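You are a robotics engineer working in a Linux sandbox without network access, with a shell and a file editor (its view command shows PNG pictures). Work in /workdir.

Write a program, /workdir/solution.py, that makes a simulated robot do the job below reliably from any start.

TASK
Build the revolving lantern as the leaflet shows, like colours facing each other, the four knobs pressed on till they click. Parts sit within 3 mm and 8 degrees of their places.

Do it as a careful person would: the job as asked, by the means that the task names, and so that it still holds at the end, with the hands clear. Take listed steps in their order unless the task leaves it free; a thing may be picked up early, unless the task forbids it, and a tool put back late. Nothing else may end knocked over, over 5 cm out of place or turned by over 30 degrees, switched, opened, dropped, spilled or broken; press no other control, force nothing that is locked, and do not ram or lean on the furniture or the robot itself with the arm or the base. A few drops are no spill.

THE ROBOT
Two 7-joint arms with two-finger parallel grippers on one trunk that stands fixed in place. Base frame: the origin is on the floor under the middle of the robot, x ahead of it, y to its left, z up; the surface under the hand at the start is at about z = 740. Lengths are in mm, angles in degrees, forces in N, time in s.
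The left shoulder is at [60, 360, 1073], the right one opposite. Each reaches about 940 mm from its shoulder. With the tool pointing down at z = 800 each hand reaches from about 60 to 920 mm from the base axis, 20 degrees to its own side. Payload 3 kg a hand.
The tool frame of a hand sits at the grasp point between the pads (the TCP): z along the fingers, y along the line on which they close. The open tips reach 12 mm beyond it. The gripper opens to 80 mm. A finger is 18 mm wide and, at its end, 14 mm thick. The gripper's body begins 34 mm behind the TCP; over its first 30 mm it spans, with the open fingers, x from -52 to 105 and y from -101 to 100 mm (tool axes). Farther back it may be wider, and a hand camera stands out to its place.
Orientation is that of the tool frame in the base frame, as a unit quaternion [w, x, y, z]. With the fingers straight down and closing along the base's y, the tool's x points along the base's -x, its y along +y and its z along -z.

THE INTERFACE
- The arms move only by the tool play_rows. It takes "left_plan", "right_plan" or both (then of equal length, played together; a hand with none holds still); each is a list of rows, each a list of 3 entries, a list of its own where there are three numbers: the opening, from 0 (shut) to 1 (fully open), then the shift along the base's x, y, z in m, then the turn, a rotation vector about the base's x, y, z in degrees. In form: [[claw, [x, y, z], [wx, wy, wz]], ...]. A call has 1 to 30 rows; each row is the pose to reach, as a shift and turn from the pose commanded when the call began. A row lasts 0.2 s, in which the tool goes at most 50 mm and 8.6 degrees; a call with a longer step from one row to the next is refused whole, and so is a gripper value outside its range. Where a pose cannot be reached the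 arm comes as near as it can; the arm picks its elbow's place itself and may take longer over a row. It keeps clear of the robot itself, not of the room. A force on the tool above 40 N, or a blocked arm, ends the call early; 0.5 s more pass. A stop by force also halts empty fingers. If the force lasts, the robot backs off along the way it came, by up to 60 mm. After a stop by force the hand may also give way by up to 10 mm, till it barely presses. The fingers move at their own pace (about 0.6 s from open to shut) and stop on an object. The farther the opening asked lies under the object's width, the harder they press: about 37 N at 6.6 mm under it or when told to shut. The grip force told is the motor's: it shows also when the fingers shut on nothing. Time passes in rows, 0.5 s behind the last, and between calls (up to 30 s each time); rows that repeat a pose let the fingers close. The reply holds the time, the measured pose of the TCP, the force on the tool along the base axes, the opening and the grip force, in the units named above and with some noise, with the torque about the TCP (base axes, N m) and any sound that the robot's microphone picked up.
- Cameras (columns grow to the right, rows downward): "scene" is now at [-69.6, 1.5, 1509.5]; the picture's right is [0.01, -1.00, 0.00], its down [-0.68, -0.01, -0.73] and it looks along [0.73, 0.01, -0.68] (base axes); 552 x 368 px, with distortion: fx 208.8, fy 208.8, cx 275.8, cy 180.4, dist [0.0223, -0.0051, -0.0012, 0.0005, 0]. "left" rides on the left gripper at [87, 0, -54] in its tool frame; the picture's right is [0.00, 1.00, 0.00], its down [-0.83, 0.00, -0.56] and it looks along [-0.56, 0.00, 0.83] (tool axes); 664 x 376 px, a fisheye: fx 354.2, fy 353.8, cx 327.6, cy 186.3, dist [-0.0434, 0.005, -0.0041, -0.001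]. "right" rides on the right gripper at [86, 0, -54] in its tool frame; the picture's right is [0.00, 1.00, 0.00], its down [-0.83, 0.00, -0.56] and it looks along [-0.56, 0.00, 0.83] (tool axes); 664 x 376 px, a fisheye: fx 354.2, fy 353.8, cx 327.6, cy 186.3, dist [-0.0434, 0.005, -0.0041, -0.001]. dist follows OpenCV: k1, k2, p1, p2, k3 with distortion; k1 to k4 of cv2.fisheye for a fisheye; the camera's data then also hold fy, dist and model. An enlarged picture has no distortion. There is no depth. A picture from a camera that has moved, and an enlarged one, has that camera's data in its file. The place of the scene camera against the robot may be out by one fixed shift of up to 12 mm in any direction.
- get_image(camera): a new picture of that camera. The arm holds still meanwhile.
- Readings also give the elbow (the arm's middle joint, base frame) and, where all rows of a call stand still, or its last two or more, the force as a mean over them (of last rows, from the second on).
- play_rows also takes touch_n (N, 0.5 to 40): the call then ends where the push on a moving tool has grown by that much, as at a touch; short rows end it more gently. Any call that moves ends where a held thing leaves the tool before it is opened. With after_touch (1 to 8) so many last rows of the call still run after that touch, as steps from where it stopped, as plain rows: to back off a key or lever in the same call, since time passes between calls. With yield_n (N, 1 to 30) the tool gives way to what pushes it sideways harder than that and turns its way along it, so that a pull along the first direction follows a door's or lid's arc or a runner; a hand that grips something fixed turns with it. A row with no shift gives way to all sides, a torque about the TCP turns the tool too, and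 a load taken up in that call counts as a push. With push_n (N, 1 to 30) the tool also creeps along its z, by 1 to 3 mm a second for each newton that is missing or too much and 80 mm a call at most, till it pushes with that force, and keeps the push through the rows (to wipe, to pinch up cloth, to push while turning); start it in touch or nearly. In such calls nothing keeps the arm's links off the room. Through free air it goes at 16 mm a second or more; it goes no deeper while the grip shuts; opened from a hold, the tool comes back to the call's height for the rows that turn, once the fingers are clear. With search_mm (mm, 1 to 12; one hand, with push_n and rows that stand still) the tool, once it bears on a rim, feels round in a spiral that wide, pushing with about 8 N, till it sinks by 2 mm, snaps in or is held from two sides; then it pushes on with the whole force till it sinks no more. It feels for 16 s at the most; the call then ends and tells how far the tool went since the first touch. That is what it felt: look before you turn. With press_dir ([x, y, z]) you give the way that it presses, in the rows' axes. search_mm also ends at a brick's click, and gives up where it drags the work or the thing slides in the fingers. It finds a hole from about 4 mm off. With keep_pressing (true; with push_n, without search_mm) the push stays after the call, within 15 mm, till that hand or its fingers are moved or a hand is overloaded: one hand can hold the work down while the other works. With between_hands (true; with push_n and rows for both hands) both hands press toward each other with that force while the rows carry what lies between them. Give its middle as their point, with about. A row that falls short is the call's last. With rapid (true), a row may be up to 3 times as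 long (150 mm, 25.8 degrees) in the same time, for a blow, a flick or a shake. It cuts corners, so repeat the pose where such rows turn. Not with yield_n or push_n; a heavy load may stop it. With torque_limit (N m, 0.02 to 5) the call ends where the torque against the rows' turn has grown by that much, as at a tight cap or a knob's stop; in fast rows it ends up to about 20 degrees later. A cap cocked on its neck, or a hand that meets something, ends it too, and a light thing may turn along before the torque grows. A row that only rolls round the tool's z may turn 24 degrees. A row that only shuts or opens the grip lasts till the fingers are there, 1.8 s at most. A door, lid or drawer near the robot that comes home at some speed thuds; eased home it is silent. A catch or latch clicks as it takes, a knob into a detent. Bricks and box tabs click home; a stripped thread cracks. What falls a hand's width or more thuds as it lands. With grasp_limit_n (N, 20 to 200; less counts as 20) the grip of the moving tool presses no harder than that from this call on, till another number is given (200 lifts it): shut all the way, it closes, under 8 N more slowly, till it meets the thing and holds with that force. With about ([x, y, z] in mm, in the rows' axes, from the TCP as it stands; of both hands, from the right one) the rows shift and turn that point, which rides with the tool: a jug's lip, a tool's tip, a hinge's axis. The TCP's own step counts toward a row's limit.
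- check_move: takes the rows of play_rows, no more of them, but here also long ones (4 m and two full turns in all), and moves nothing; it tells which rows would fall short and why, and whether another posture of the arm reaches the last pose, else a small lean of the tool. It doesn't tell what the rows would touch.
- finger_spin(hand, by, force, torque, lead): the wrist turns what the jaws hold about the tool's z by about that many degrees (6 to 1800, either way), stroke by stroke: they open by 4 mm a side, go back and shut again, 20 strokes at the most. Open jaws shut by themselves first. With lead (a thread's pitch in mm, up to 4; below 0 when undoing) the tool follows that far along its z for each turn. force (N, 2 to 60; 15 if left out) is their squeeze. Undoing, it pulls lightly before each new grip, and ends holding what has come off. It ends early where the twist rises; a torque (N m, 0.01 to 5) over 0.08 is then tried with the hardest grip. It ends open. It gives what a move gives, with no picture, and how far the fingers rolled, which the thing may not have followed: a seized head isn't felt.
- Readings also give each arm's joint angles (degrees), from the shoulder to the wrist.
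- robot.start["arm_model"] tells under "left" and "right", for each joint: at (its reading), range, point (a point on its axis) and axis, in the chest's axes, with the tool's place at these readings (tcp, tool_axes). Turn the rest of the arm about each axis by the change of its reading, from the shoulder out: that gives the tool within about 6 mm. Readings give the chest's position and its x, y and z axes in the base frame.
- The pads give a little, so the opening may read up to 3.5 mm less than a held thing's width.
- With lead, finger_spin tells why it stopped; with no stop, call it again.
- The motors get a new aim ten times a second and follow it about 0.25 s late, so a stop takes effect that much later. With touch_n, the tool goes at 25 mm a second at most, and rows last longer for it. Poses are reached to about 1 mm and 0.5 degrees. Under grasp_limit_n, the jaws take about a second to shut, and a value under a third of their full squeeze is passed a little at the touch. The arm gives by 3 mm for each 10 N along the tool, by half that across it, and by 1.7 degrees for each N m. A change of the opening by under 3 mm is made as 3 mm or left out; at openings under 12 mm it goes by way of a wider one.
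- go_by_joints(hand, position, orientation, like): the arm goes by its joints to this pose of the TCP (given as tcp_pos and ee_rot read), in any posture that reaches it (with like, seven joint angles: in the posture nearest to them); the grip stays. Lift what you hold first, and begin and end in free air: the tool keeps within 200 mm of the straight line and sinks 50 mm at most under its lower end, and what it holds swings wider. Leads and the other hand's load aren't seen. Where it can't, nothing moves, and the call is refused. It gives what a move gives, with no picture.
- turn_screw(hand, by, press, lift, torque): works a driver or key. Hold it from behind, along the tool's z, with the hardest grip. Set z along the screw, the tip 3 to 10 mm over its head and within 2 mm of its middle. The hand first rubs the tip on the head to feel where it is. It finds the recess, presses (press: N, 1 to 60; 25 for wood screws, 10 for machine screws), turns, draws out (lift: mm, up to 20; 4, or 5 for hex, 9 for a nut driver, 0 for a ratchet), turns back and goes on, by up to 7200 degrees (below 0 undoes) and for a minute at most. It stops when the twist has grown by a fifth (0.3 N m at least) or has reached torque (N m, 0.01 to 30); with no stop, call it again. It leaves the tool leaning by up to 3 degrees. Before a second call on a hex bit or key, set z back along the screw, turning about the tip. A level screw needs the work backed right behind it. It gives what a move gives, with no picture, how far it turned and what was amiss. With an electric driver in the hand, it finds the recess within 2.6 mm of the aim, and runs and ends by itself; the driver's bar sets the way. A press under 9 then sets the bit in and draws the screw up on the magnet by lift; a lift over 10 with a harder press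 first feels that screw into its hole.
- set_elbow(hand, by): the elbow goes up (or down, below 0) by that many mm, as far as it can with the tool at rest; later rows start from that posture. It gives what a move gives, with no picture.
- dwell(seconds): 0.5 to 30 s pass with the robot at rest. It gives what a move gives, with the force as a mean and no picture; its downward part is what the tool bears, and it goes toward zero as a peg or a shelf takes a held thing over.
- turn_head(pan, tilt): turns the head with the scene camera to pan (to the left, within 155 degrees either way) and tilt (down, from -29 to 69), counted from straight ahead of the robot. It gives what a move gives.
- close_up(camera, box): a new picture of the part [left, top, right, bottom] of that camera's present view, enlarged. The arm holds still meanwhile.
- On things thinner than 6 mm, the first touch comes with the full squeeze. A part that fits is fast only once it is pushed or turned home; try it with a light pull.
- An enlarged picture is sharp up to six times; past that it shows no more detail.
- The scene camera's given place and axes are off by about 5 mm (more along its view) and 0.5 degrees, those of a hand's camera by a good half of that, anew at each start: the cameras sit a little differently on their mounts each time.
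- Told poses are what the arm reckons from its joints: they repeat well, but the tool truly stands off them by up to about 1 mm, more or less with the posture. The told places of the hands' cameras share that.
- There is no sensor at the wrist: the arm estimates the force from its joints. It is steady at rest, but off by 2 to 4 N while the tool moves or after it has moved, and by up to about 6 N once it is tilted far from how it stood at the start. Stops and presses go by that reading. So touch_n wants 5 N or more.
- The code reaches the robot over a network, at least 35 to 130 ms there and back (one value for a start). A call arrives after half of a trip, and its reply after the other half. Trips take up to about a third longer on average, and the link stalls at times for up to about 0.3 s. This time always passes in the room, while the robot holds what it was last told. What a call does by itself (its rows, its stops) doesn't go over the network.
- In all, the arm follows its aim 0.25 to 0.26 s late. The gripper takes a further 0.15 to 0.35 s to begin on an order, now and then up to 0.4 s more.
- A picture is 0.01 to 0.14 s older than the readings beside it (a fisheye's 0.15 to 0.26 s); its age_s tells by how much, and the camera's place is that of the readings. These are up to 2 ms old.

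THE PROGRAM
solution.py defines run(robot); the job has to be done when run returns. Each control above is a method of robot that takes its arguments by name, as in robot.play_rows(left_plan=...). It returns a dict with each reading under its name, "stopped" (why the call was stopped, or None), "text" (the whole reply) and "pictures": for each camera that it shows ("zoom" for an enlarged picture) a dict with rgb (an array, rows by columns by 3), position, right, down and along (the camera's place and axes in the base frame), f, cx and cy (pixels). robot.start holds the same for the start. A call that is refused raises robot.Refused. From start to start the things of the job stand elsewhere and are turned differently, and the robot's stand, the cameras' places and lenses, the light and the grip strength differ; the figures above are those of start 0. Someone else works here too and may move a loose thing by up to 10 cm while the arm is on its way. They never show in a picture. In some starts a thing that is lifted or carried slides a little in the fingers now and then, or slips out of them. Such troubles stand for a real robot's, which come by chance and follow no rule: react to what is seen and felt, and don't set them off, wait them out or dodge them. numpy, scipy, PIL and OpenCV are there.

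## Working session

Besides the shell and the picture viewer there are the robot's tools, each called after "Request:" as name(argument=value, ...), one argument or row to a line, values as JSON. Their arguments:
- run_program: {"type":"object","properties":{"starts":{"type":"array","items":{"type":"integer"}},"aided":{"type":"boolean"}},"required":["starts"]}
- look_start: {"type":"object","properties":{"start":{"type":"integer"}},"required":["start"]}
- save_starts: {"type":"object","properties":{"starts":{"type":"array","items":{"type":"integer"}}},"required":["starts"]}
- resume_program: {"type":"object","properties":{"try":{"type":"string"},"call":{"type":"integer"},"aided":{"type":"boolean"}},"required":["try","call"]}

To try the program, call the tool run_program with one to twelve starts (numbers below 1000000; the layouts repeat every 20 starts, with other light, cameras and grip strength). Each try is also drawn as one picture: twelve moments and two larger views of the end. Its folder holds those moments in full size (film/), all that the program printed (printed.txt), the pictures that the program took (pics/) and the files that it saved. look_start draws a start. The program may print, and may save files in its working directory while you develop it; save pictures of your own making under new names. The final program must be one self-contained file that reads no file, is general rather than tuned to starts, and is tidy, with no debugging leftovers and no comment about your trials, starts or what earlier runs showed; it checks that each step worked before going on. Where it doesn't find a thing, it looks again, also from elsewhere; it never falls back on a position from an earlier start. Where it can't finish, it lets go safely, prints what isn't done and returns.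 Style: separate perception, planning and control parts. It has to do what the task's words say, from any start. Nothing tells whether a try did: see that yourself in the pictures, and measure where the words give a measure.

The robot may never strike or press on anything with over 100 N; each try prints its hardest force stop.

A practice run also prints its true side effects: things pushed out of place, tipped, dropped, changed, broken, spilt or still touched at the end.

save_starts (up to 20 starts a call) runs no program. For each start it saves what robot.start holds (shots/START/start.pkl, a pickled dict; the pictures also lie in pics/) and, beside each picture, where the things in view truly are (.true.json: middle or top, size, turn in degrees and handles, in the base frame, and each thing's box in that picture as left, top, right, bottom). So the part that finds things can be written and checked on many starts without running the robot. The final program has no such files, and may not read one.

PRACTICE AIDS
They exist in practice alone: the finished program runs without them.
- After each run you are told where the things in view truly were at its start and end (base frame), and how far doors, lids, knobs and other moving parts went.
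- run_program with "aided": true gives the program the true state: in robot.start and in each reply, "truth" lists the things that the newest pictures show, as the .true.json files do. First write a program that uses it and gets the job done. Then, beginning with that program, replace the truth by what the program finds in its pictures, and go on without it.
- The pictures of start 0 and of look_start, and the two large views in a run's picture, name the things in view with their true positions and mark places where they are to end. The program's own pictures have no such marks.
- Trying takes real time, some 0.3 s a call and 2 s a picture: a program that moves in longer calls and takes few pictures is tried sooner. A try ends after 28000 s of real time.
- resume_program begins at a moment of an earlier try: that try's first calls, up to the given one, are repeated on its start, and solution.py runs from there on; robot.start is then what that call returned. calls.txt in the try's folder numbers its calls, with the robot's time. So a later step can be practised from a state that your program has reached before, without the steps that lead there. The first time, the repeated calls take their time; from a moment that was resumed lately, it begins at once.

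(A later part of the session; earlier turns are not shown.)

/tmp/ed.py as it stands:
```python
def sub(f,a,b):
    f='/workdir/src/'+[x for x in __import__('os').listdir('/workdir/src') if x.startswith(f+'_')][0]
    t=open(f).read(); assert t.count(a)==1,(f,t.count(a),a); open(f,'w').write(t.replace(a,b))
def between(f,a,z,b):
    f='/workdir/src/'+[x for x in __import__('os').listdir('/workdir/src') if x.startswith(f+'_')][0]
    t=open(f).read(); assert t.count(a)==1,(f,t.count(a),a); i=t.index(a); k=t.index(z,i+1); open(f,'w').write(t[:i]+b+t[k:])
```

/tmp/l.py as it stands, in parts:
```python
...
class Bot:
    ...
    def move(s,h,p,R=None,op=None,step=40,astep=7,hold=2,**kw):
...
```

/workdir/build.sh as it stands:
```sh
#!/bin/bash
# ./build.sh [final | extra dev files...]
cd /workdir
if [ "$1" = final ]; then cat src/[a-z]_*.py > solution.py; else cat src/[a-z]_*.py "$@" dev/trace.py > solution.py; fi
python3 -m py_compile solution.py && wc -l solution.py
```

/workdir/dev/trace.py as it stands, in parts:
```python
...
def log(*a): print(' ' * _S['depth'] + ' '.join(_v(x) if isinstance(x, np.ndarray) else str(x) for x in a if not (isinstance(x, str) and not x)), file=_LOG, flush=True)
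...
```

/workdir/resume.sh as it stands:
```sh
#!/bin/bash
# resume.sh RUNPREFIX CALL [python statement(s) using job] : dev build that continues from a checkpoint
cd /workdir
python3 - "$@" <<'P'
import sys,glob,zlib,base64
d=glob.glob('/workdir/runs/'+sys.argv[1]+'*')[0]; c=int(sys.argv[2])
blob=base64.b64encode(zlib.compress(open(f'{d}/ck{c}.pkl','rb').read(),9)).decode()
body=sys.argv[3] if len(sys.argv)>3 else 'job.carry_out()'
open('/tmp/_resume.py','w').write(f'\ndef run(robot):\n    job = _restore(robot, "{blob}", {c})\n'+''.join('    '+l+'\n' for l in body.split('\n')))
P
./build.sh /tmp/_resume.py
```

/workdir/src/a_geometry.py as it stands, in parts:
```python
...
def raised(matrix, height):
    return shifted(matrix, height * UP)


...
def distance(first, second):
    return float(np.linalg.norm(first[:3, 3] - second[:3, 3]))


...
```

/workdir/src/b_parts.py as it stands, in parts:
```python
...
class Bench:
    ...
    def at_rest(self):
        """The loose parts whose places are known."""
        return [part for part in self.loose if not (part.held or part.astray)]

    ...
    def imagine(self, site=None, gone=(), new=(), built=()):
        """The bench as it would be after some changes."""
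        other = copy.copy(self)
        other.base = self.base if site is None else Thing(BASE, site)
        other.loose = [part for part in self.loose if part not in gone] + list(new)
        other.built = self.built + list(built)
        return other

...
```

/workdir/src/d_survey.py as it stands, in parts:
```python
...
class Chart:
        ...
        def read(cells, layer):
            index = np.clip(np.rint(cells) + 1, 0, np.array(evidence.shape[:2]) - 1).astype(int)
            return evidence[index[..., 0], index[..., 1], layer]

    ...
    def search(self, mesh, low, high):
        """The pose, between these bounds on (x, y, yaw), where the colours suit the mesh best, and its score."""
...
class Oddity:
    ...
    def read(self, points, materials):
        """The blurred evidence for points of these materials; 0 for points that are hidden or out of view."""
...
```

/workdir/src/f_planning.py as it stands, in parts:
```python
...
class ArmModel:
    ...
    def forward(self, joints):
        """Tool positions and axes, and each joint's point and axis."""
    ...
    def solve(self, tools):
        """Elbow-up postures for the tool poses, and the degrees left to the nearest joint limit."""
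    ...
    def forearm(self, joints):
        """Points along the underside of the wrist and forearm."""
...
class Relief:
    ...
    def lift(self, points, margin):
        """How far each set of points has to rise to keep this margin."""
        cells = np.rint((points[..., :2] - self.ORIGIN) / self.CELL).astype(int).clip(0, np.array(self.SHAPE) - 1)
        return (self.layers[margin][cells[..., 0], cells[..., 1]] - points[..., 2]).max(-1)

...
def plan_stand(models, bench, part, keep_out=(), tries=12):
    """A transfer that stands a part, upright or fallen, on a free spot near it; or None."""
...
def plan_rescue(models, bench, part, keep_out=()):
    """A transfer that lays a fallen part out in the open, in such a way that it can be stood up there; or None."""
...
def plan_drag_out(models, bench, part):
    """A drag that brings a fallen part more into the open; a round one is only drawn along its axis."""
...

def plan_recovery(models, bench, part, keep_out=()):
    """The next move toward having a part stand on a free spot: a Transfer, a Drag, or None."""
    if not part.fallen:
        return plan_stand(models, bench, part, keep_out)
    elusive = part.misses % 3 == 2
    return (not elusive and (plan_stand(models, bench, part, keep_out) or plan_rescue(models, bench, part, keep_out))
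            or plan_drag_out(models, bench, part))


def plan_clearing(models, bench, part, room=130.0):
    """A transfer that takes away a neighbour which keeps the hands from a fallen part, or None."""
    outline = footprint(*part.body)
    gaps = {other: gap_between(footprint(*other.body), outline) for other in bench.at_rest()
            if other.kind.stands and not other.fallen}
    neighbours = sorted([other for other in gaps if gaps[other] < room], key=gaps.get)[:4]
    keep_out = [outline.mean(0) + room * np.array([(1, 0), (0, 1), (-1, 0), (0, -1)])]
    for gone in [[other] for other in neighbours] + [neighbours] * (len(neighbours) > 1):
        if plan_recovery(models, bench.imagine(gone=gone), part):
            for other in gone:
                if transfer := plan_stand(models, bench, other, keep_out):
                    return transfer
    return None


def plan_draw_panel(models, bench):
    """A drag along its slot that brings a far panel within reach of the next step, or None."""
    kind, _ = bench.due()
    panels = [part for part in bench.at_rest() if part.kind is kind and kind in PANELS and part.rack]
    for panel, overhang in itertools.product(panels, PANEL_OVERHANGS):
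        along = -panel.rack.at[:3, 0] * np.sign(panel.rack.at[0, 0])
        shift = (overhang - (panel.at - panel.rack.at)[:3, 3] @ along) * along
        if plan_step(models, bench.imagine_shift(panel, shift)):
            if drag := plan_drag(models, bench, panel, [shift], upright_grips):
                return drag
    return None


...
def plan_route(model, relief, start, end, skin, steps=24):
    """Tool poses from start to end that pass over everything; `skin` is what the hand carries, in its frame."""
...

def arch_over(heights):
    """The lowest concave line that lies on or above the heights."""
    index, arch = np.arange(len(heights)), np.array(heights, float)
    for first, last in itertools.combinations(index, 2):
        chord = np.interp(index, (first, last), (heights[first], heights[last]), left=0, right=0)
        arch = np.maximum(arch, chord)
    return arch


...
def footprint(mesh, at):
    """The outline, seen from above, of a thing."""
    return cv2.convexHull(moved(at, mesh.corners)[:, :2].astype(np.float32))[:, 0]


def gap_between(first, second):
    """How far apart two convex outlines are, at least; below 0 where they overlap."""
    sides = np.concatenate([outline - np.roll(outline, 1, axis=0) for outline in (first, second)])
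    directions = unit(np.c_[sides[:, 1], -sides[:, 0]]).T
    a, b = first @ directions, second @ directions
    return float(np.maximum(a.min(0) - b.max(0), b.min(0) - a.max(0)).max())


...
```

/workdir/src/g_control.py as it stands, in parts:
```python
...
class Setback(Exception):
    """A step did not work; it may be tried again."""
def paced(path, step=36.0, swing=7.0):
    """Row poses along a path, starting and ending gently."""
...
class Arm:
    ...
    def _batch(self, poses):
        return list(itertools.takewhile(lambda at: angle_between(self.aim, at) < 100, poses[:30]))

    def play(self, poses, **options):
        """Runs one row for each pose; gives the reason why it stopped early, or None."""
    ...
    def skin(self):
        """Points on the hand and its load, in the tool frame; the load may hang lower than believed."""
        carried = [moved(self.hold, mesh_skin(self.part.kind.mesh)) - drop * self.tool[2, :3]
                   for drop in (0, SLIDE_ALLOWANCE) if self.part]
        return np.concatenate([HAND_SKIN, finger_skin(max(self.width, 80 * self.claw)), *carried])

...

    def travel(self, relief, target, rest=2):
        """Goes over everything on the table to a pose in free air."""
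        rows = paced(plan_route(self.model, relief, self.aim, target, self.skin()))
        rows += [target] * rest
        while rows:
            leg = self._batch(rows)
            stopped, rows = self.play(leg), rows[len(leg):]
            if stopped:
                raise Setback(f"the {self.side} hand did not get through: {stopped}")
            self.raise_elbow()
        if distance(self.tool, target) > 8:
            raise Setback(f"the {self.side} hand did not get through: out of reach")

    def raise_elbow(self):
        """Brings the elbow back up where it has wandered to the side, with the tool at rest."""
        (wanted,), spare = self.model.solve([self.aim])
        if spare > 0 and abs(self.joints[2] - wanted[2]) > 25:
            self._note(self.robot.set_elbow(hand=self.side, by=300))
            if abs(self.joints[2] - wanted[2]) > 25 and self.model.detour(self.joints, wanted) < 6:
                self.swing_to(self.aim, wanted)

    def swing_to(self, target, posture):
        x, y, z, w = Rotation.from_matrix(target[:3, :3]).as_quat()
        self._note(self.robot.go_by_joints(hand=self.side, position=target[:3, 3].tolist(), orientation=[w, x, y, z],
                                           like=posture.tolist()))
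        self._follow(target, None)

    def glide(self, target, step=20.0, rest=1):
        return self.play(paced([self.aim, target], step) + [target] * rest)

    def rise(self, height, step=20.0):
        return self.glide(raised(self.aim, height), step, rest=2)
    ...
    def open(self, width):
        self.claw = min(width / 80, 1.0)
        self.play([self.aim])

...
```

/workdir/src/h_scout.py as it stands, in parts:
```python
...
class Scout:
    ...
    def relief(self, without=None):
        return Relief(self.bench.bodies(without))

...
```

```bash
cd /workdir && cat > dev/qs.py <<'E'
import re,glob,sys,numpy as np
Q=[];W=[]
for r in sys.argv[1:]:
  for f in sorted(glob.glob(f'/workdir/runs/{r}*/log.txt')):
    ctx=''
    for l in open(f):
        w=l.split()
        if w and w[0] in('pick','drag','views_round','slide_base','press_on','look_round','calibrate'): ctx=' '.join(w[:4]).split('[')[0]+(' p'+w[w.index('pitch')+1] if 'pitch' in w else '')
        m=re.search(r'\|\| q\(([^)]*)\)',l)
        if m: Q.append([float(x) for x in m[1].split()]); W.append((f.split('/')[3],w[0],ctx))
Q=np.array(Q); print(len(Q)); print(np.percentile(Q,[0,0.1,1,5,50,95,99,99.9,100],axis=0).round())
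import collections
for name,sel in (('q6<12',Q[:,5]<12),('|q5|>80',abs(Q[:,4])>80)):
    c=collections.defaultdict(list)
    for k in np.where(sel)[0]: c[W[k][0],W[k][2]].append(Q[k])
    print(name,len(c))
    for k,v in list(c.items())[:25]: v=np.array(v); print('  ',k,len(v),'q6min',v[:,5].min(),'q5',v[:,4].min(),v[:,4].max())
E
python3 dev/qs.py 033 031 032
```

```text
9375
[[-161.  -58.  -66.   41.  -74.  -22. -209.]
 [-141.  -50.  -53.   45.  -62.   -8. -204.]
 [ -37.  -31.  -34.   50.  -37.   14. -154.]
 [ -11.  -25.  -23.   55.  -21.   21.  -82.]
 [  20.   36.    1.   94.   -2.   49.   21.]
 [  44.   58.   23.  142.   24.   73.   85.]
 [  52.   64.   44.  147.   42.   82.  112.]
 [  69.   71.  160.  164.   71.   98.  118.]
 [  86.   72.  163.  165.   77.  116.  119.]]
q6<12 14
   ('033_start28', 'drag right red panel') 1 q6min 10.0 q5 12.0 12.0
   ('033_start39', 'pick left post p20') 2 q6min 8.0 q5 23.0 23.0
   ('033_start39', 'pick right knob p10') 2 q6min 10.0 q5 -20.0 -20.0
   ('031_start15', 'pick left knob p27') 7 q6min -7.0 q5 -36.0 6.0
   ('031_start17', 'pick left spindle p40') 5 q6min -11.0 q5 -74.0 -53.0
   ('031_start17', 'pick left spindle p15') 1 q6min 8.0 q5 -51.0 -51.0
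   ('031_start2', 'pick left spindle p30') 3 q6min 11.0 q5 -20.0 -20.0
   ('031_start8', 'pick left post p20') 2 q6min 10.0 q5 -17.0 -17.0
   ('031_start8', 'pick right red panel p35') 2 q6min 8.0 q5 23.0 23.0
   ('031_start9', 'pick left post p20') 7 q6min -4.0 q5 -15.0 -1.0
   ('031_start9', 'pick left knob p10') 5 q6min 6.0 q5 3.0 3.0
   ('031_start9', 'pick right knob p28') 7 q6min -22.0 q5 -27.0 18.0
   ('032_start12', 'pick left spindle p-45') 5 q6min -12.0 q5 -38.0 -34.0
   ('032_start12', 'views_round left 420 200') 1 q6min 3.0 q5 -39.0 -39.0
|q5|>80 0
```

```bash
cd /workdir && python3 - <<'E'
exec(open('/tmp/ed.py').read())
between('f','def plan_recovery(','def plan_draw_panel(','''def plan_recovery(models, bench, part, keep_out=()):
    """The next move toward having a part stand on a free spot: a Transfer, a Drag, or None.

    What lies on a rack is only dragged as a last resort, since the rack may come along.
    """
    if not part.fallen:
        return plan_stand(models, bench, part, keep_out)
    if part.misses % 3 == 2:
        return plan_drag_out(models, bench, part)
    on_rack = any(gap_between(footprint(*part.body), footprint(*rack.body)) < -4 for rack in bench.fixtures)
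    return (plan_stand(models, bench, part, keep_out) or plan_rescue(models, bench, part, keep_out)
            or (None if on_rack else plan_drag_out(models, bench, part)))


def plan_clearing(models, bench, part, room=130.0):
    """A transfer that takes away a neighbour which keeps the hands from a fallen part, or None."""
    outline = footprint(*part.body)
    gaps = {other: gap_between(footprint(*other.body), outline) for other in bench.at_rest()
            if other.kind.stands and not other.fallen}
    neighbours = sorted([other for other in gaps if gaps[other] < room], key=gaps.get)[:4]
    corridor = outline.mean(0) + room * np.array([(1, 0), (0, 1), (-2, 1), (-2, -1), (0, -1)])
    for gone in [[other] for other in neighbours] + [neighbours] * (len(neighbours) > 1):
        if plan_recovery(models, bench.imagine(gone=gone), part):
            for other in gone:
                if transfer := plan_stand(models, bench, other, [corridor]):
                    return transfer
    return None


''')
sub('f','''def arch_over(heights):''','''def plan_swings(model, relief, joints, ends, skin):
    """(pose, posture) for going by the joints to each of these poses that can be reached; the freest way first."""
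    def hindrance(posture):
        way = np.linspace(joints, posture, 20)
        positions, axes, _, _ = model.forward(way)
        points = np.concatenate([skin @ axes.transpose(0, 2, 1) + positions[:, None], model.forearm(way)], 1)
        return max(relief.lift(points, 18.0).max(), 0)

    swings = [(end, posture) for end, posture, spare in zip(ends, *model.solve(ends)) if spare > 2]
    return sorted(swings, key=lambda swing: hindrance(swing[1]))


def arch_over(heights):''')
between('g','    def travel(self','    def raise_elbow','''    def travel(self, relief, target, rest=2):
        """Goes over everything on the table to a pose in free air."""
        for _ in range(3):
            rows = paced(plan_route(self.model, relief, self.aim, target, self.skin())) + [target] * rest
            while rows and not self.wrist_flipped():
                leg = self._batch(rows)
                stopped, rows = self.play(leg), rows[len(leg):]
                if stopped:
                    raise Setback(f"the {self.side} hand did not get through: {stopped}")
                self.raise_elbow()
            if not self.wrist_flipped():
                break
            self.unflip_wrist(relief, target)
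        if distance(self.tool, target) > 8:
            raise Setback(f"the {self.side} hand did not get through: out of reach")

    def wrist_flipped(self):
        """Whether the wrist has folded over backward, where it has little room to move."""
        if self.joints[5] > -12:
            return False
        (wanted,), _ = self.model.solve([self.aim])
        return abs(self.joints[4] - wanted[4]) > 90 and wanted[5] > self.joints[5]

    def unflip_wrist(self, relief, target):
        ends = [raised(at, height) for at in (target, self.aim) for height in (0, 60, 120, 180)]
        for end, posture in plan_swings(self.model, relief, self.joints, ends, self.skin()):
            with contextlib.suppress(self.robot.Refused):
                return self.swing_to(end, posture)
        raise Setback(f"the {self.side} wrist is stuck")

''')
E
head -24 src/a_geometry.py
```

```text
import copy
import itertools
from dataclasses import dataclass, field

import cv2
import numpy as np
from scipy import ndimage, optimize
from scipy.spatial.transform import Rotation

# =============================================================================
# Geometry: poses are 4 x 4 matrices, lengths in mm, angles in degrees
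# =============================================================================

UP = np.array([0.0, 0.0, 1.0])


def turn(vector):
    return Rotation.from_rotvec(vector, degrees=True).as_matrix()


def turn_between(start, end):
    """The rotation vector, in base axes, that takes one pose's axes to the other's."""
    return Rotation.from_matrix(end[:3, :3] @ start[:3, :3].T).as_rotvec(degrees=True)
```

```bash
cd /workdir && sed -i '1i import contextlib' src/a_geometry.py && ./resume.sh 033_start21 162 'for _ in range(22):
    if len(job.bench.built) < 3: job.attempt(job.next_step)
job.wind_up()'
```

```text
2828 solution.py
```

Request:
resume_program(
  try="033_start21",
  call=162,
)

```text
start 21: the program ran to its end; ended at 816 s after 201 calls; force stops 0; side effects: none; picture: runs/035_start21/film.png
truly, at the start (base frame, mm): lantern base middle [721.0, 43.0, 824.0], turned -85.0 degrees; lantern post middle [851.0, 455.0, 814.0], turned -84.0 degrees; lantern panel middle [874.0, -198.0, 808.0], turned -30.0 degrees; lantern post middle [857.0, 401.0, 814.0], turned -84.0 degrees; lantern panel middle [848.0, -243.0, 808.0], turned -30.0 degrees; lantern post middle [863.0, 347.0, 814.0], turned -84.0 degrees; lantern panel middle [826.0, -282.0, 808.0], turned -30.0 degrees; lantern post middle [869.0, 294.0, 814.0], turned -84.0 degrees; lantern panel middle [800.0, -326.0, 808.0], turned -30.0 degrees; tea light middle [631.0, 203.0, 757.0], turned -89.0 degrees; tea light middle [619.0, 293.0, 757.0], turned -83.0 degrees; lantern spindle middle [875.0, 240.0, 798.0], turned -84.0 degrees; shadow wheel middle [721.0, 248.0, 771.0], turned -99.0 degrees; lantern top middle [644.0, -218.0, 762.0], turned -97.0 degrees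; lantern knob middle [563.0, 157.0, 751.0], turned -97.0 degrees; lantern knob middle [576.0, 84.0, 751.0], turned -80.0 degrees
truly, at the end (base frame, mm): lantern base middle [694.0, 42.0, 824.0], turned -84.0 degrees; lantern post middle [916.0, 474.0, 814.0], turned -99.0 degrees; lantern panel middle [874.0, -198.0, 808.0], turned -30.0 degrees; lantern post middle [908.0, 420.0, 814.0], turned -99.0 degrees; lantern panel middle [848.0, -243.0, 808.0], turned -30.0 degrees; lantern post middle [899.0, 367.0, 814.0], turned 63.0 degrees; lantern panel middle [826.0, -282.0, 808.0], turned -30.0 degrees; lantern post middle [742.0, 460.0, 802.0], turned -90.0 degrees; lantern panel middle [800.0, -326.0, 808.0], turned -30.0 degrees; tea light middle [699.0, 7.0, 779.0], turned 157.0 degrees; tea light middle [691.0, 78.0, 779.0], turned 13.0 degrees; lantern spindle middle [625.0, 349.0, 747.0], turned 148.0 degrees; shadow wheel middle [715.0, 249.0, 771.0], turned -97.0 degrees; lantern top middle [644.0, -218.0, 762.0], turned -97.0 degrees; lantern knob middle [563.0, 157.0, 751.0], turned -97.0 degrees; lantern knob middle [541.0, 80.0, 751.0], turned -80.0 degrees
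Setback: the spindle is not where it stood
Setback: no grasp serves for the spindle
Setback: no grasp serves for the spindle
Setback: no grasp serves for the spindle
Setback: no grasp serves for the spindle
Setback: no grasp serves for the spindle
Not done: put in a spindle; put in a shadow wheel; put in a post; put in a post; put in a post; put in a post; put in a red panel; put in a red panel; put in a yellow panel; put in a yellow panel; put in a top; put in a knob; put in a knob; put in a knob; put in a knob
calls 201 cpu 164 wall 538
```

```bash
cd /workdir; sed 's/|| sd.*//' runs/035_start21/log.txt | awk '/views_round/{v=1} /^ *F|^==/{v=0} !(v && /#/)' | grep -v "views_round\|lantern \[" | cut -c1-165 | head -150
```

```text
== CK 162 built 2 t0
look_round
 #163 L n16 c1.00 (-393.3 305.5 153.8) > (429.5 540.1 1079.9) w80.0 F(-1 -1 -1) || q(11 -29 -34 142 -17 64 -11) t316
 #164 L set_elbow hand=left by=300 > (429.6 540.0 1079.9) w80.0 F(-2 -0 -0) || q(2 -27 -26 142 -13 63 -15) t317
 #165 L go_by_joints hand=left > (430.1 540.3 1080.2) w80.0 F(-3 0 -1) || q(-25 -24 -1 142 -0 62 -26) t319
== CK 167 built 2 t0
hunt spindle[874.5 237.6 769.4|-179.3 t79.8]
 F1 HUNT spindle [7, 9, 11] merit 1.08 [875.2 237.4 769.2|18.8 t80.2] z (-0.40 0.90 -0.17) mid (856.6 279.3 761.3)
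 F2 HUNT spindle [14, 16, 18] merit 1.17 [874.9 237.0 768.8|16.2 t80.2] z (-0.39 0.91 -0.17) mid (856.8 279.1 760.8)
== CK 180 built 2 t0
add_part
 set_aside spindle[874.9 237.0 768.8|16.2 t80.2]
  carry left post[868.3 294.0 752.0|6.2 t0.0] pitch 20 g(0 0 117) o30 ease 0.57/1.00
   pick left post[868.3 294.0 752.0|6.2 t0.0] pitch 20 g(0 0 117) o30 ease 0.57/1.00
    #181 R n13 c1.00 (108.1 341.0 2.7) > (538.1 -178.7 1082.9) w79.7 F(1 -2 2) || q(33 -17 -14 143 29 30 -59) t355
    #182 L n11 c0.38 (32.9 58.5 11.3) > (855.7 293.0 936.3) w30.4 F(-2 -0 -2) || q(7 44 -3 79 -4 37 15) t358
    F3 post [21] sup 0.88 d (-0.8 -0.5 0.2 0.1 -0.2 -0.1) [867.4 293.5 752.2|6.1 t0.2] 
    F4 post [21] sup 0.89 d (-0.8 -0.5 0.2 0.1 -0.2 -0.1) [867.5 293.5 752.2|6.1 t0.2] 
    #184 L n3 c0.38 (11.3 0.5 0.0) > (867.4 293.4 936.0) w30.4 F(-4 -1 -2) || q(7 47 -2 75 -4 39 14) t359
    #185 L n4 c0.38 (0.0 0.0 -67.1) touch=7.0 > (867.3 293.5 869.2) w30.4 F(-1 -1 -3) || q(7 53 -3 74 -4 33 15) t362
    #186 L n2 c0.00 (0.0 0.0 0.0) grasp=200.0 > (867.3 293.5 869.2) w20.1 F(-0 -0 -3) || q(7 53 -3 74 -4 33 15) t364
    #187 L n9 c0.00 (-0.2 -0.1 70.0) > (867.1 293.4 939.3) w20.1 F(-1 -1 -2) || q(7 46 -3 75 -4 39 14) t366
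   put_down left [740.0 460.0 740.0|0.0 t0.0]
    #188 L n12 c0.00 (-127.1 166.7 -10.1) > (739.8 459.7 929.0) w20.1 F(-1 0 -2) || q(-11 26 2 111 5 23 -13) t369
    #189 L n3 c0.00 (0.1 0.1 0.0) > (739.8 459.7 928.8) w20.1 F(-1 0 -2) || q(-11 26 2 111 5 23 -13) t370
    #190 L n14 c0.00 (0.0 0.0 -76.8) touch=7.0 > (740.5 460.5 857.2) w20.1 F(-1 -0 -1) STOP || q(-11 34 3 110 5 16 -14) t376
    #191 L n1 c0.38 (0.0 0.0 0.0) > (740.5 460.5 857.2) w30.1 F(-1 -0 -1) || q(-11 34 3 110 5 16 -14) t377
    #192 L n6 c0.38 (0.0 0.0 54.1) > (740.1 459.5 911.3) w30.1 F(0 -0 -4) || q(-11 28 2 111 5 21 -13) t379
== CK 192 built 2 t379
add_part
 set_aside spindle[874.9 237.0 768.8|16.2 t80.2]
  drag left spindle[874.9 237.0 768.8|16.2 t80.2] [864.7 252.0 792.3|23.3 t50.0] o0 shift (-39.5 91.9 0.0)
   #193 L n3 c0.38 (0.0 0.0 19.3) > (739.6 459.5 930.6) w30.1 F(-1 -0 -1) || q(-11 26 2 111 5 23 -13) t382
   #194 L n15 c0.00 (51.5 -129.5 0.6) > (791.3 330.3 931.1) w0.0 F(-2 -0 -1) || q(1 43 9 76 -29 67 -71) t385
   #195 L n13 c0.00 (37.4 -93.8 -0.1) > (828.8 236.9 931.3) w0.0 F(-3 -2 -2) || q(10 39 -1 92 -80 24 -78) t388
   F5 spindle [34] sup 1.00 d (-0.8 -0.1 -0.8 0.0 0.0 0.0) [874.1 236.9 768.0|16.2 t80.2] 
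   F6 spindle [34] sup 1.00 d (-0.8 -0.1 -0.8 0.0 0.0 0.0) [874.1 236.9 768.0|16.2 t80.2] 
   #197 L n4 c0.00 (35.2 15.2 0.0) > (864.3 252.1 930.6) w0.0 F(-2 -4 -1) || q(8 45 0 83 -75 24 -85) t390
   #198 L n7 c0.00 (0.0 0.0 -138.6) touch=7.0 > (864.1 251.9 792.5) w0.0 F(-2 -1 -4) || q(12 61 -6 73 -85 20 -70) t396
   #199 L n2 c0.00 (0.0 0.0 0.0) grasp=200.0 > (864.1 251.9 792.6) w0.0 F(-2 -2 -5) || q(12 61 -6 73 -85 20 -70) t397
   #200 L n7 c0.00 (0.0 0.0 -10.0) touch=7.0 > (863.9 251.8 787.3) w0.0 F(-3 -1 -2) STOP || q(12 62 -6 73 -85 20 -70) t399
   #201 L n18 c0.00 (-39.5 91.9 0.0) push_=6.0 > (825.6 344.0 765.7) w0.0 F(-2 -3 6) || q(11 58 -14 81 -105 12 -48) t403
   #202 L n11 c0.00 (0.0 0.0 165.4) > (824.4 344.1 926.5) w0.0 F(-1 -1 -2) || q(9 38 -12 95 -83 12 -76) t406
== CK 202 built 2 t406
hunt spindle[834.6 328.8 768.8|16.2 t80.2]
 #203 R n11 c1.00 (-108.0 -341.0 -2.9) > (429.4 -520.0 1079.9) w79.7 F(-1 0 1) || q(-9 -27 -13 144 -6 62 -18) t409
 F7 HUNT spindle [44, 46, 48] merit 0.58 [838.3 489.4 843.1|91.2 t2.5] z (0.04 -0.01 -1.00) mid (840.3 489.1 796.6)
 F8 HUNT spindle [51, 53, 55] merit 0.35 [844.7 486.5 847.5|89.9 t1.9] z (-0.03 0.00 -1.00) mid (843.1 486.6 801.1)
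 F9 HUNT spindle [58, 60, 62] merit 0.76 [867.5 283.3 758.2|-153.9 t89.7] z (-0.43 0.90 0.00) mid (847.7 325.4 758.5)
 F10 HUNT spindle [65, 68, 70] merit 1.03 [867.2 283.6 758.6|-153.5 t89.6] z (-0.43 0.90 0.01) mid (847.4 325.7 758.8)
== CK 232 built 2 t0
add_part
 set_aside spindle[867.2 283.6 758.6|-153.5 t89.6]
  carry left spindle[867.2 283.6 758.6|-153.5 t89.6] pitch 28 g(-11 0 18) o54 ease 0.32/0.94
   pick left spindle[867.2 283.6 758.6|-153.5 t89.6] pitch 28 g(-11 0 18) o54 ease 0.32/0.94
    #233 R n13 c1.00 (108.1 340.8 3.0) > (537.6 -178.9 1082.8) w79.7 F(0 0 1) || q(33 -17 -14 143 29 30 -59) t496
    #234 L n3 c1.00 (0.0 0.0 6.5) > (816.9 278.6 928.7) w80.0 F(-2 -0 -4) || q(13 47 -9 70 2 61 64) t497
    #235 L n7 c0.68 (20.2 -32.5 2.3) > (837.1 245.7 930.5) w53.9 F(0 -1 -3) || q(27 53 -22 65 -12 60 88) t499
    F11 spindle [74] sup 0.86 d (-0.3 0.1 0 0.0 0.0 0.1) [866.9 283.7 758.5|-153.4 t89.6] 
    F12 spindle [74] sup 0.87 d (-0.3 0.1 0 0.0 0.0 0.1) [866.9 283.7 758.5|-153.4 t89.6] 
    #237 L n5 c0.68 (22.1 54.0 0.0) > (859.1 300.1 930.9) w53.9 F(-1 -4 -2) || q(22 56 -21 60 -11 60 83) t501
    #238 L n7 c0.68 (0.0 0.0 -133.6) touch=7.0 > (858.8 300.3 797.0) w53.9 F(-0 -3 -1) || q(20 69 -21 57 -11 52 87) t507
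    F13 spindle [77] sup 0.76 d (-0.7 -0.6 -0.1 0 0 -0.5) [866.2 283.2 758.5|-154.0 t89.6] 
    F14 spindle [77] sup 0.79 d (-0.7 -0.5 -0.1 0 0 -0.5) [866.2 283.3 758.5|-153.9 t89.6] 
    #240 L n3 c0.68 (-0.4 -0.6 0.0) > (859.1 299.4 797.5) w53.9 F(-1 -3 -1) || q(21 69 -21 57 -11 52 87) t509
    #241 L n2 c0.68 (0.0 0.0 -28.0) touch=7.0 > (858.5 300.0 769.1) w53.9 F(-2 -3 -0) || q(20 72 -21 54 -10 51 88) t510
    #242 L n2 c0.00 (0.0 0.0 0.0) grasp=200.0 > (858.6 299.7 769.4) w12.7 F(-3 -3 -1) || q(20 72 -21 54 -10 51 88) t512
    #243 L n4 c0.00 (0.0 0.0 30.0) > (858.7 299.5 799.7) w12.7 F(-1 -3 -3) || q(21 68 -21 57 -11 52 87) t513
   put_down left [643.2 380.3 747.0|-120.0 t90.0]
    #244 L n17 c0.00 (-112.2 32.5 118.4) > (746.7 332.2 918.2) w12.7 F(-0 0 -4) || q(-30 32 32 114 -9 14 -24) t517
    #245 L set_elbow hand=left by=300 > (746.6 332.1 918.2) w12.7 F(-2 0 -2) || q(-26 30 28 115 -1 13 -29) t518
    #246 L n16 c0.00 (-112.3 32.5 -26.1) > (634.4 364.7 891.5) w12.7 F(-2 1 -3) || q(-57 44 57 108 -15 62 -115) t522
    #247 L set_elbow hand=left by=300 > (634.2 364.5 892.2) w12.7 F(-3 3 -3) || q(-26 28 21 108 14 62 -134) t524
    #248 L n3 c0.00 (-0.1 0 0.0) > (634.1 364.7 891.8) w12.7 F(-3 3 -3) || q(-26 28 21 108 14 62 -134) t525
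    #249 L n17 c0.00 (0.0 0.0 -139.1) touch=7.0 > (633.8 364.6 757.6) w12.7 F(-3 2 0) STOP || q(-24 44 19 106 11 50 -136) t532
    #250 L n1 c0.68 (0.0 0.0 0.0) > (633.8 364.6 757.6) w53.6 F(-3 2 0) || q(-24 44 19 106 11 50 -136) t534
    #251 L n5 c0.68 (0.0 0.0 22.3) > (634.4 364.3 779.6) w53.6 F(-2 1 -4) || q(-24 41 20 107 11 51 -136) t536
== CK 251 built 2 t536
hunt spindle[643.2 380.3 747.0|-120.0 t90.0]
 #252 R n11 c1.00 (-107.8 -340.9 -2.9) > (429.2 -520.4 1080.3) w79.7 F(1 -1 0) || q(-10 -26 -13 144 -7 63 -18) t539
 F15 HUNT spindle [93, 95, 99] merit 0.15 [847.3 364.7 765.7|152.1 t51.7] z (-0.47 0.63 0.62) mid (825.3 393.8 794.5)
 F16 HUNT spindle [102, 104, 106] merit 0.40 [856.4 434.3 757.3|39.1 t52.2] z (-0.78 0.15 0.61) mid (820.3 441.2 785.8)
 F17 HUNT spindle [109, 111, 113] merit 0.30 [796.1 360.9 812.7|-41.1 t50.1] z (0.67 -0.38 -0.64) mid (827.1 343.3 782.9)
 F18 HUNT spindle [115, 117, 119] merit 0.63 [907.5 477.4 880.2|-123.4 t10.4] z (0.15 0.11 -0.98) mid (914.2 482.4 834.5)
 F19 HUNT spindle [121, 123, 126] merit 0.65 [913.5 481.4 785.7|69.7 t6.4] z (-0.09 -0.07 0.99) mid (909.6 478.1 831.9)
 F20 HUNT spindle [129, 131, 133] merit 0.50 [845.9 362.9 757.6|-179.4 t85.6] z (-0.16 0.98 0.08) mid (838.4 408.6 761.2)
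 F21 HUNT spindle [136, 138, 140] merit 0.50 [845.4 363.9 756.6|-166.3 t87.6] z (-0.15 0.99 -0.04) mid (838.5 409.9 754.7)
 F22 HUNT spindle [143, 145, 147] merit 0.30 [653.5 -275.9 760.8|174.9 t49.8] z (-0.06 0.76 0.65) mid (650.7 -240.5 790.9)
 F23 HUNT spindle [150, 152, 154] merit 0.45 [879.3 318.1 781.5|161.4 t72.4] z (-0.30 -0.91 0.30) mid (865.4 276.0 795.6)
 #317 L n22 c1.00 (-260.5 669.4 91.8) > (429.8 540.3 1079.6) w79.7 F(-1 -1 -1) || q(12 -30 -34 142 -18 64 -11) t684
 #318 L set_elbow hand=left by=300 > (430.0 540.2 1079.4) w79.7 F(-1 0 -2) || q(7 -28 -30 142 -15 64 -13) t685
 F24 HUNT spindle [160, 162, 164] merit 0.09 [719.2 36.1 740.2|9.8 t0.0] z (0.00 0 1.00) mid (719.2 36.1 786.7)
 F25 HUNT spindle [167, 169, 171] merit 0.29 [1118.5 -153.3 770.5|113.5 t46.1] z (-0.68 -0.25 0.69) mid (1087.0 -164.7 802.7)
 F26 HUNT spindle [174, 176, 178] merit 0.08 [843.3 -299.9 747.0|10.0 t90.0] z (0.98 0.17 0.00) mid (889.1 -291.8 747.0)
 F27 HUNT spindle [181, 183, 185] merit 0.05 [1054.4 -242.5 807.1|-1.1 t58.2] z (-0.39 0.76 -0.53) mid (1036.4 -207.3 782.6)
== CK 347 built 2 t0
add_part
 pick left spindle[913.5 481.4 785.7|69.7 t6.4] pitch 21 g(0 0 80) o16 ease 0.58/1.00
  #348 R n17 c1.00 (-238.7 417.9 45.8) > (537.7 -178.6 1083.2) w79.7 F(1 -0 1) || q(-2 -17 20 142 45 36 -70) t749
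  #349 L n17 c0.20 (466.4 -67.8 -146.3) > (896.0 472.2 932.9) w16.4 F(-3 -0 -1) || q(6 58 -22 60 19 46 -5) t754
  F28 spindle [188] sup 0.29 d (2.7 1.0 0.6 0 0.0 0) [916.3 482.4 786.3|9.4 t6.4] 
  F29 spindle [188] sup 0.26 d (4.8 1.4 0.6 0 0 0) [918.3 482.8 786.3|9.4 t6.4] 
  SETBACK the spindle is not where it stood
== CK 350 built 2 t0
look_round
 #351 L n15 c0.20 (-466.3 67.8 146.6) > (429.7 539.9 1079.7) w16.4 F(-1 -1 -4) || q(8 -29 -31 142 -16 64 -13) t758
 #352 L set_elbow hand=left by=300 > (430.1 539.9 1080.2) w16.4 F(-1 -1 -2) || q(-2 -26 -23 142 -11 63 -17) t759
 #353 R n11 c1.00 (-107.9 -341.0 -3.0) > (429.5 -520.4 1080.4) w79.7 F(1 2 1) || q(-38 -26 14 143 7 63 -29) t762
== CK 355 built 2 t0
add_part
 SETBACK no grasp serves for the spindle
== CK 355 built 2 t0
look_round
== CK 357 built 2 t0
draw_base_near
== CK 357 built 2 t0
add_part
 SETBACK no grasp serves for the spindle
== CK 357 built 2 t0
look_round
== CK 359 built 2 t0
draw_base_near
== CK 359 built 2 t0
add_part
 SETBACK no grasp serves for the spindle
== CK 359 built 2 t0
look_round
== CK 361 built 2 t0
draw_base_near
== CK 361 built 2 t0
add_part
 SETBACK no grasp serves for the spindle
== CK 361 built 2 t0
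look_round
== CK 363 built 2 t0
draw_base_near
== CK 363 built 2 t0
add_part
 SETBACK no grasp serves for the spindle
wind_up
cpu 164 wall 538
```

```bash
cd /workdir && python3 dev/vf.py 035_start21 15 -s400; sed -n '/^class Hunt/,$p' src/d_survey.py; cat dev/rh.py
```

```text
class Hunt:
    """Finds a part that may lie anyhow, by what several views show that the known things do not explain."""

    def __init__(self, views, bench, part):
        self.views, self.bodies, self.kind = views, bench.bodies(part), part.kind
        self.niches = [at for at, _ in bench.niches(part.kind)]
        self.maps = [Oddity(view, self.bodies) for view in views]
        self.probes = Probes(part.kind.mesh, 300, standing=False)
        self.material = np.bincount(self.probes.materials).argmax()
        self.generator = np.random.default_rng(0)

    def _blur(self, length):
        for oddity in self.maps:
            oddity.blur(length)

    def _scores(self, centres, axes, count=None):
        probes, inverses = self.probes, axes.transpose(0, 2, 1)
        points = (probes.points[:count] - self.kind.mesh.centre) @ inverses + centres[:, None]
        normals, scores = probes.normals[:count] @ inverses, []
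        for oddity in self.maps:
            weights = np.maximum(np.einsum("ijk,ik->ij", normals, unit(oddity.view.eye - centres)), 0)
            scores.append(np.sum(weights * oddity.read(points, probes.materials[:count]), 1) / weights.sum(1))
        return np.mean(scores, axis=0) - np.maximum(TABLE_Z - 1.5 - points[..., 2].min(1), 0) / 20

    def _first_guesses(self, middle, reach, count=6000):
        """Poses all round the oddest places; many of them lie flat or stand upright."""
        ticks, generator = np.arange(-reach, reach, 6.0), self.generator
        places = np.stack(np.meshgrid(middle[0] + ticks, middle[1] + ticks, TABLE_Z + np.arange(8, 200, 8.0)), -1)
        places = places.reshape(-1, 3)
        values = np.mean([oddity.read(places, self.material) for oddity in self.maps], axis=0)
        places = places[np.argsort(-values)[:400]][generator.integers(400, size=count)]
        tilts = np.choose(generator.integers(4, size=count),
                          (0, 90, 90, np.degrees(np.arccos(generator.uniform(-1, 1, count)))))
        angles = np.c_[generator.uniform(0, 360, count), tilts, generator.uniform(0, 360, count)]
        axes = Rotation.from_euler("ZYZ", angles, degrees=True).as_matrix()
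        return places + axes[:, :, 2] * generator.uniform(-0.4, 0.4, (count, 1)) * self.kind.height, axes

    def _climb(self, centres, axes, widths):
        """Breeds the best poses in ever finer steps; gives the winner."""
        for width, kept in widths:
            self._blur(width / 2)
            best = np.argsort(-self._scores(centres, axes, 120))[:kept]
            parents = np.r_[best, best[self.generator.integers(len(best), size=1200)]]
            steps = self.generator.normal(size=(len(parents), 6)) * width * (np.arange(len(parents)) >= kept)[:, None]
            centres = centres[parents] + steps[:, :3]
            axes = turn(np.degrees(steps[:, 3:] / self.kind.mesh.radius)) @ axes[parents]
        best = self._scores(centres, axes).argmax()
        return pose(centres[best], axes=axes[best]) @ pose(-self.kind.mesh.centre)

    def _colour_score(self, at):
        self._blur(0)
        return self._scores(moved(at, [self.kind.mesh.centre]), at[None, :3, :3])[0]

    def _judge(self, guess, resting):
        """Lets the edges refine a guess; gives the pose and how well edges and colours together bear it out."""
        kind, middle = self.kind, guess @ pose(self.kind.mesh.centre)
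        if resting:
            middle, spread = pose(middle[:3, 3]), (3, 3, 1, 0, 0, np.degrees(3 / kind.mesh.radius))
        else:
            play = 2 + kind.mesh.radius / 16
            swing = np.degrees(play / kind.mesh.radius)
            spread = (play, play, play, swing, swing, 12 if kind.period else 0)
        fit = fit_pose(self.views, kind.mesh, guess, spread, middle, self.bodies)
        return fit.at, self._colour_score(fit.at) + 0.5 * fit.support + 0.08 * resting

    def _swivels(self, guess):
        """The part laid flat round its bulkiest piece: the best direction out of each quarter of the compass."""
        bulk = self.probes.points[self.probes.materials == self.material].mean(0) * UP
        rests = np.array([self.kind.resting(pose(moved(guess, bulk), yaw) @ leaning(90) @ pose(-bulk))
                          for yaw in range(0, 360, 5)])
        self._blur(1.5)
        scores = self._scores(np.array([moved(at, self.kind.mesh.centre) for at in rests]), rests[:, :3, :3])
        return [rests[18 * quarter + best] for quarter, best in enumerate(scores.reshape(4, 18).argmax(1))]

    def near(self, guess):
        """The best of the ways in which the part could lie just about there, and its merit."""
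        kind, centre = self.kind, self.kind.mesh.centre
        guesses = [self._climb(moved(start, [centre]), start[None, :3, :3], ((3, 30), (2, 20), (1, 10)))
                   for start in (guess, kind.end_for_end(guess))]
        middle, squat = moved(guesses[0], centre), kind.height < 3 * kind.span
        yaws = np.arange(0, 360, 30) if squat else [bearing_of(at[:3, 2]) for at in guesses]
        rests = [pose(middle, yaw) @ leaning(90) for yaw in yaws]
        rests += [pose(middle, yaw_of(guess) + yaw) for yaw in ((0, 30, 60) if kind is POST else (0,))]
        rests = [kind.resting(at @ pose(-centre)) for at in rests]
        rests = [at for at in rests if abs(moved(at, centre)[2] - middle[2]) < 4 + kind.height / 5]
        rests += [at for at in self.niches if self._colour_score(at) > 0.15]
        rests += self._swivels(guesses[0]) if kind is SPINDLE else []
        if kind is POST:
            guesses = [levelled(guesses[0]) @ pose(yaw=roll) for roll in (0, 30, 60)]
        verdicts = [self._judge(at, False) for at in [guess] + guesses] + [self._judge(at, True) for at in rests]
        return max(verdicts, key=lambda verdict: verdict[1])

    def about(self, middle, reach=260.0):
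        """Where the part most likely is within `reach` of a place, and the merit of that."""
        self._blur(3)
        return self.near(self._climb(*self._first_guesses(middle, reach), ((6, 200), (4, 100), (3, 50), (2, 25))))
# rh.py RUN F.. : redo recorded hunts
exec(open('/workdir/dev/vf.py').read().split("if __name__")[0])
import time
def hunt_of(run,r):
    V,m,o=revive(run,r)
    class B:
        bodies=lambda s,p:o
        niches=lambda s,k:[]
    return Hunt(V,B(),Thing(globals()[r['mesh']]))
if __name__=='__main__':
    run=glob.glob('/workdir/runs/'+sys.argv[1]+'*')[0]; F=fits(run)
    for k in map(int,sys.argv[2:]):
        r=F[k]; h=hunt_of(run,r); t=time.time(); at,merit=h.near(r['guess'])
        print(k,'was',r['at'][:3,3].round(),r['at'][:3,2].round(2),'now',at[:3,3].round(),at[:3,2].round(2),'%.2f %.0fs'%(merit,time.time()-t))
```

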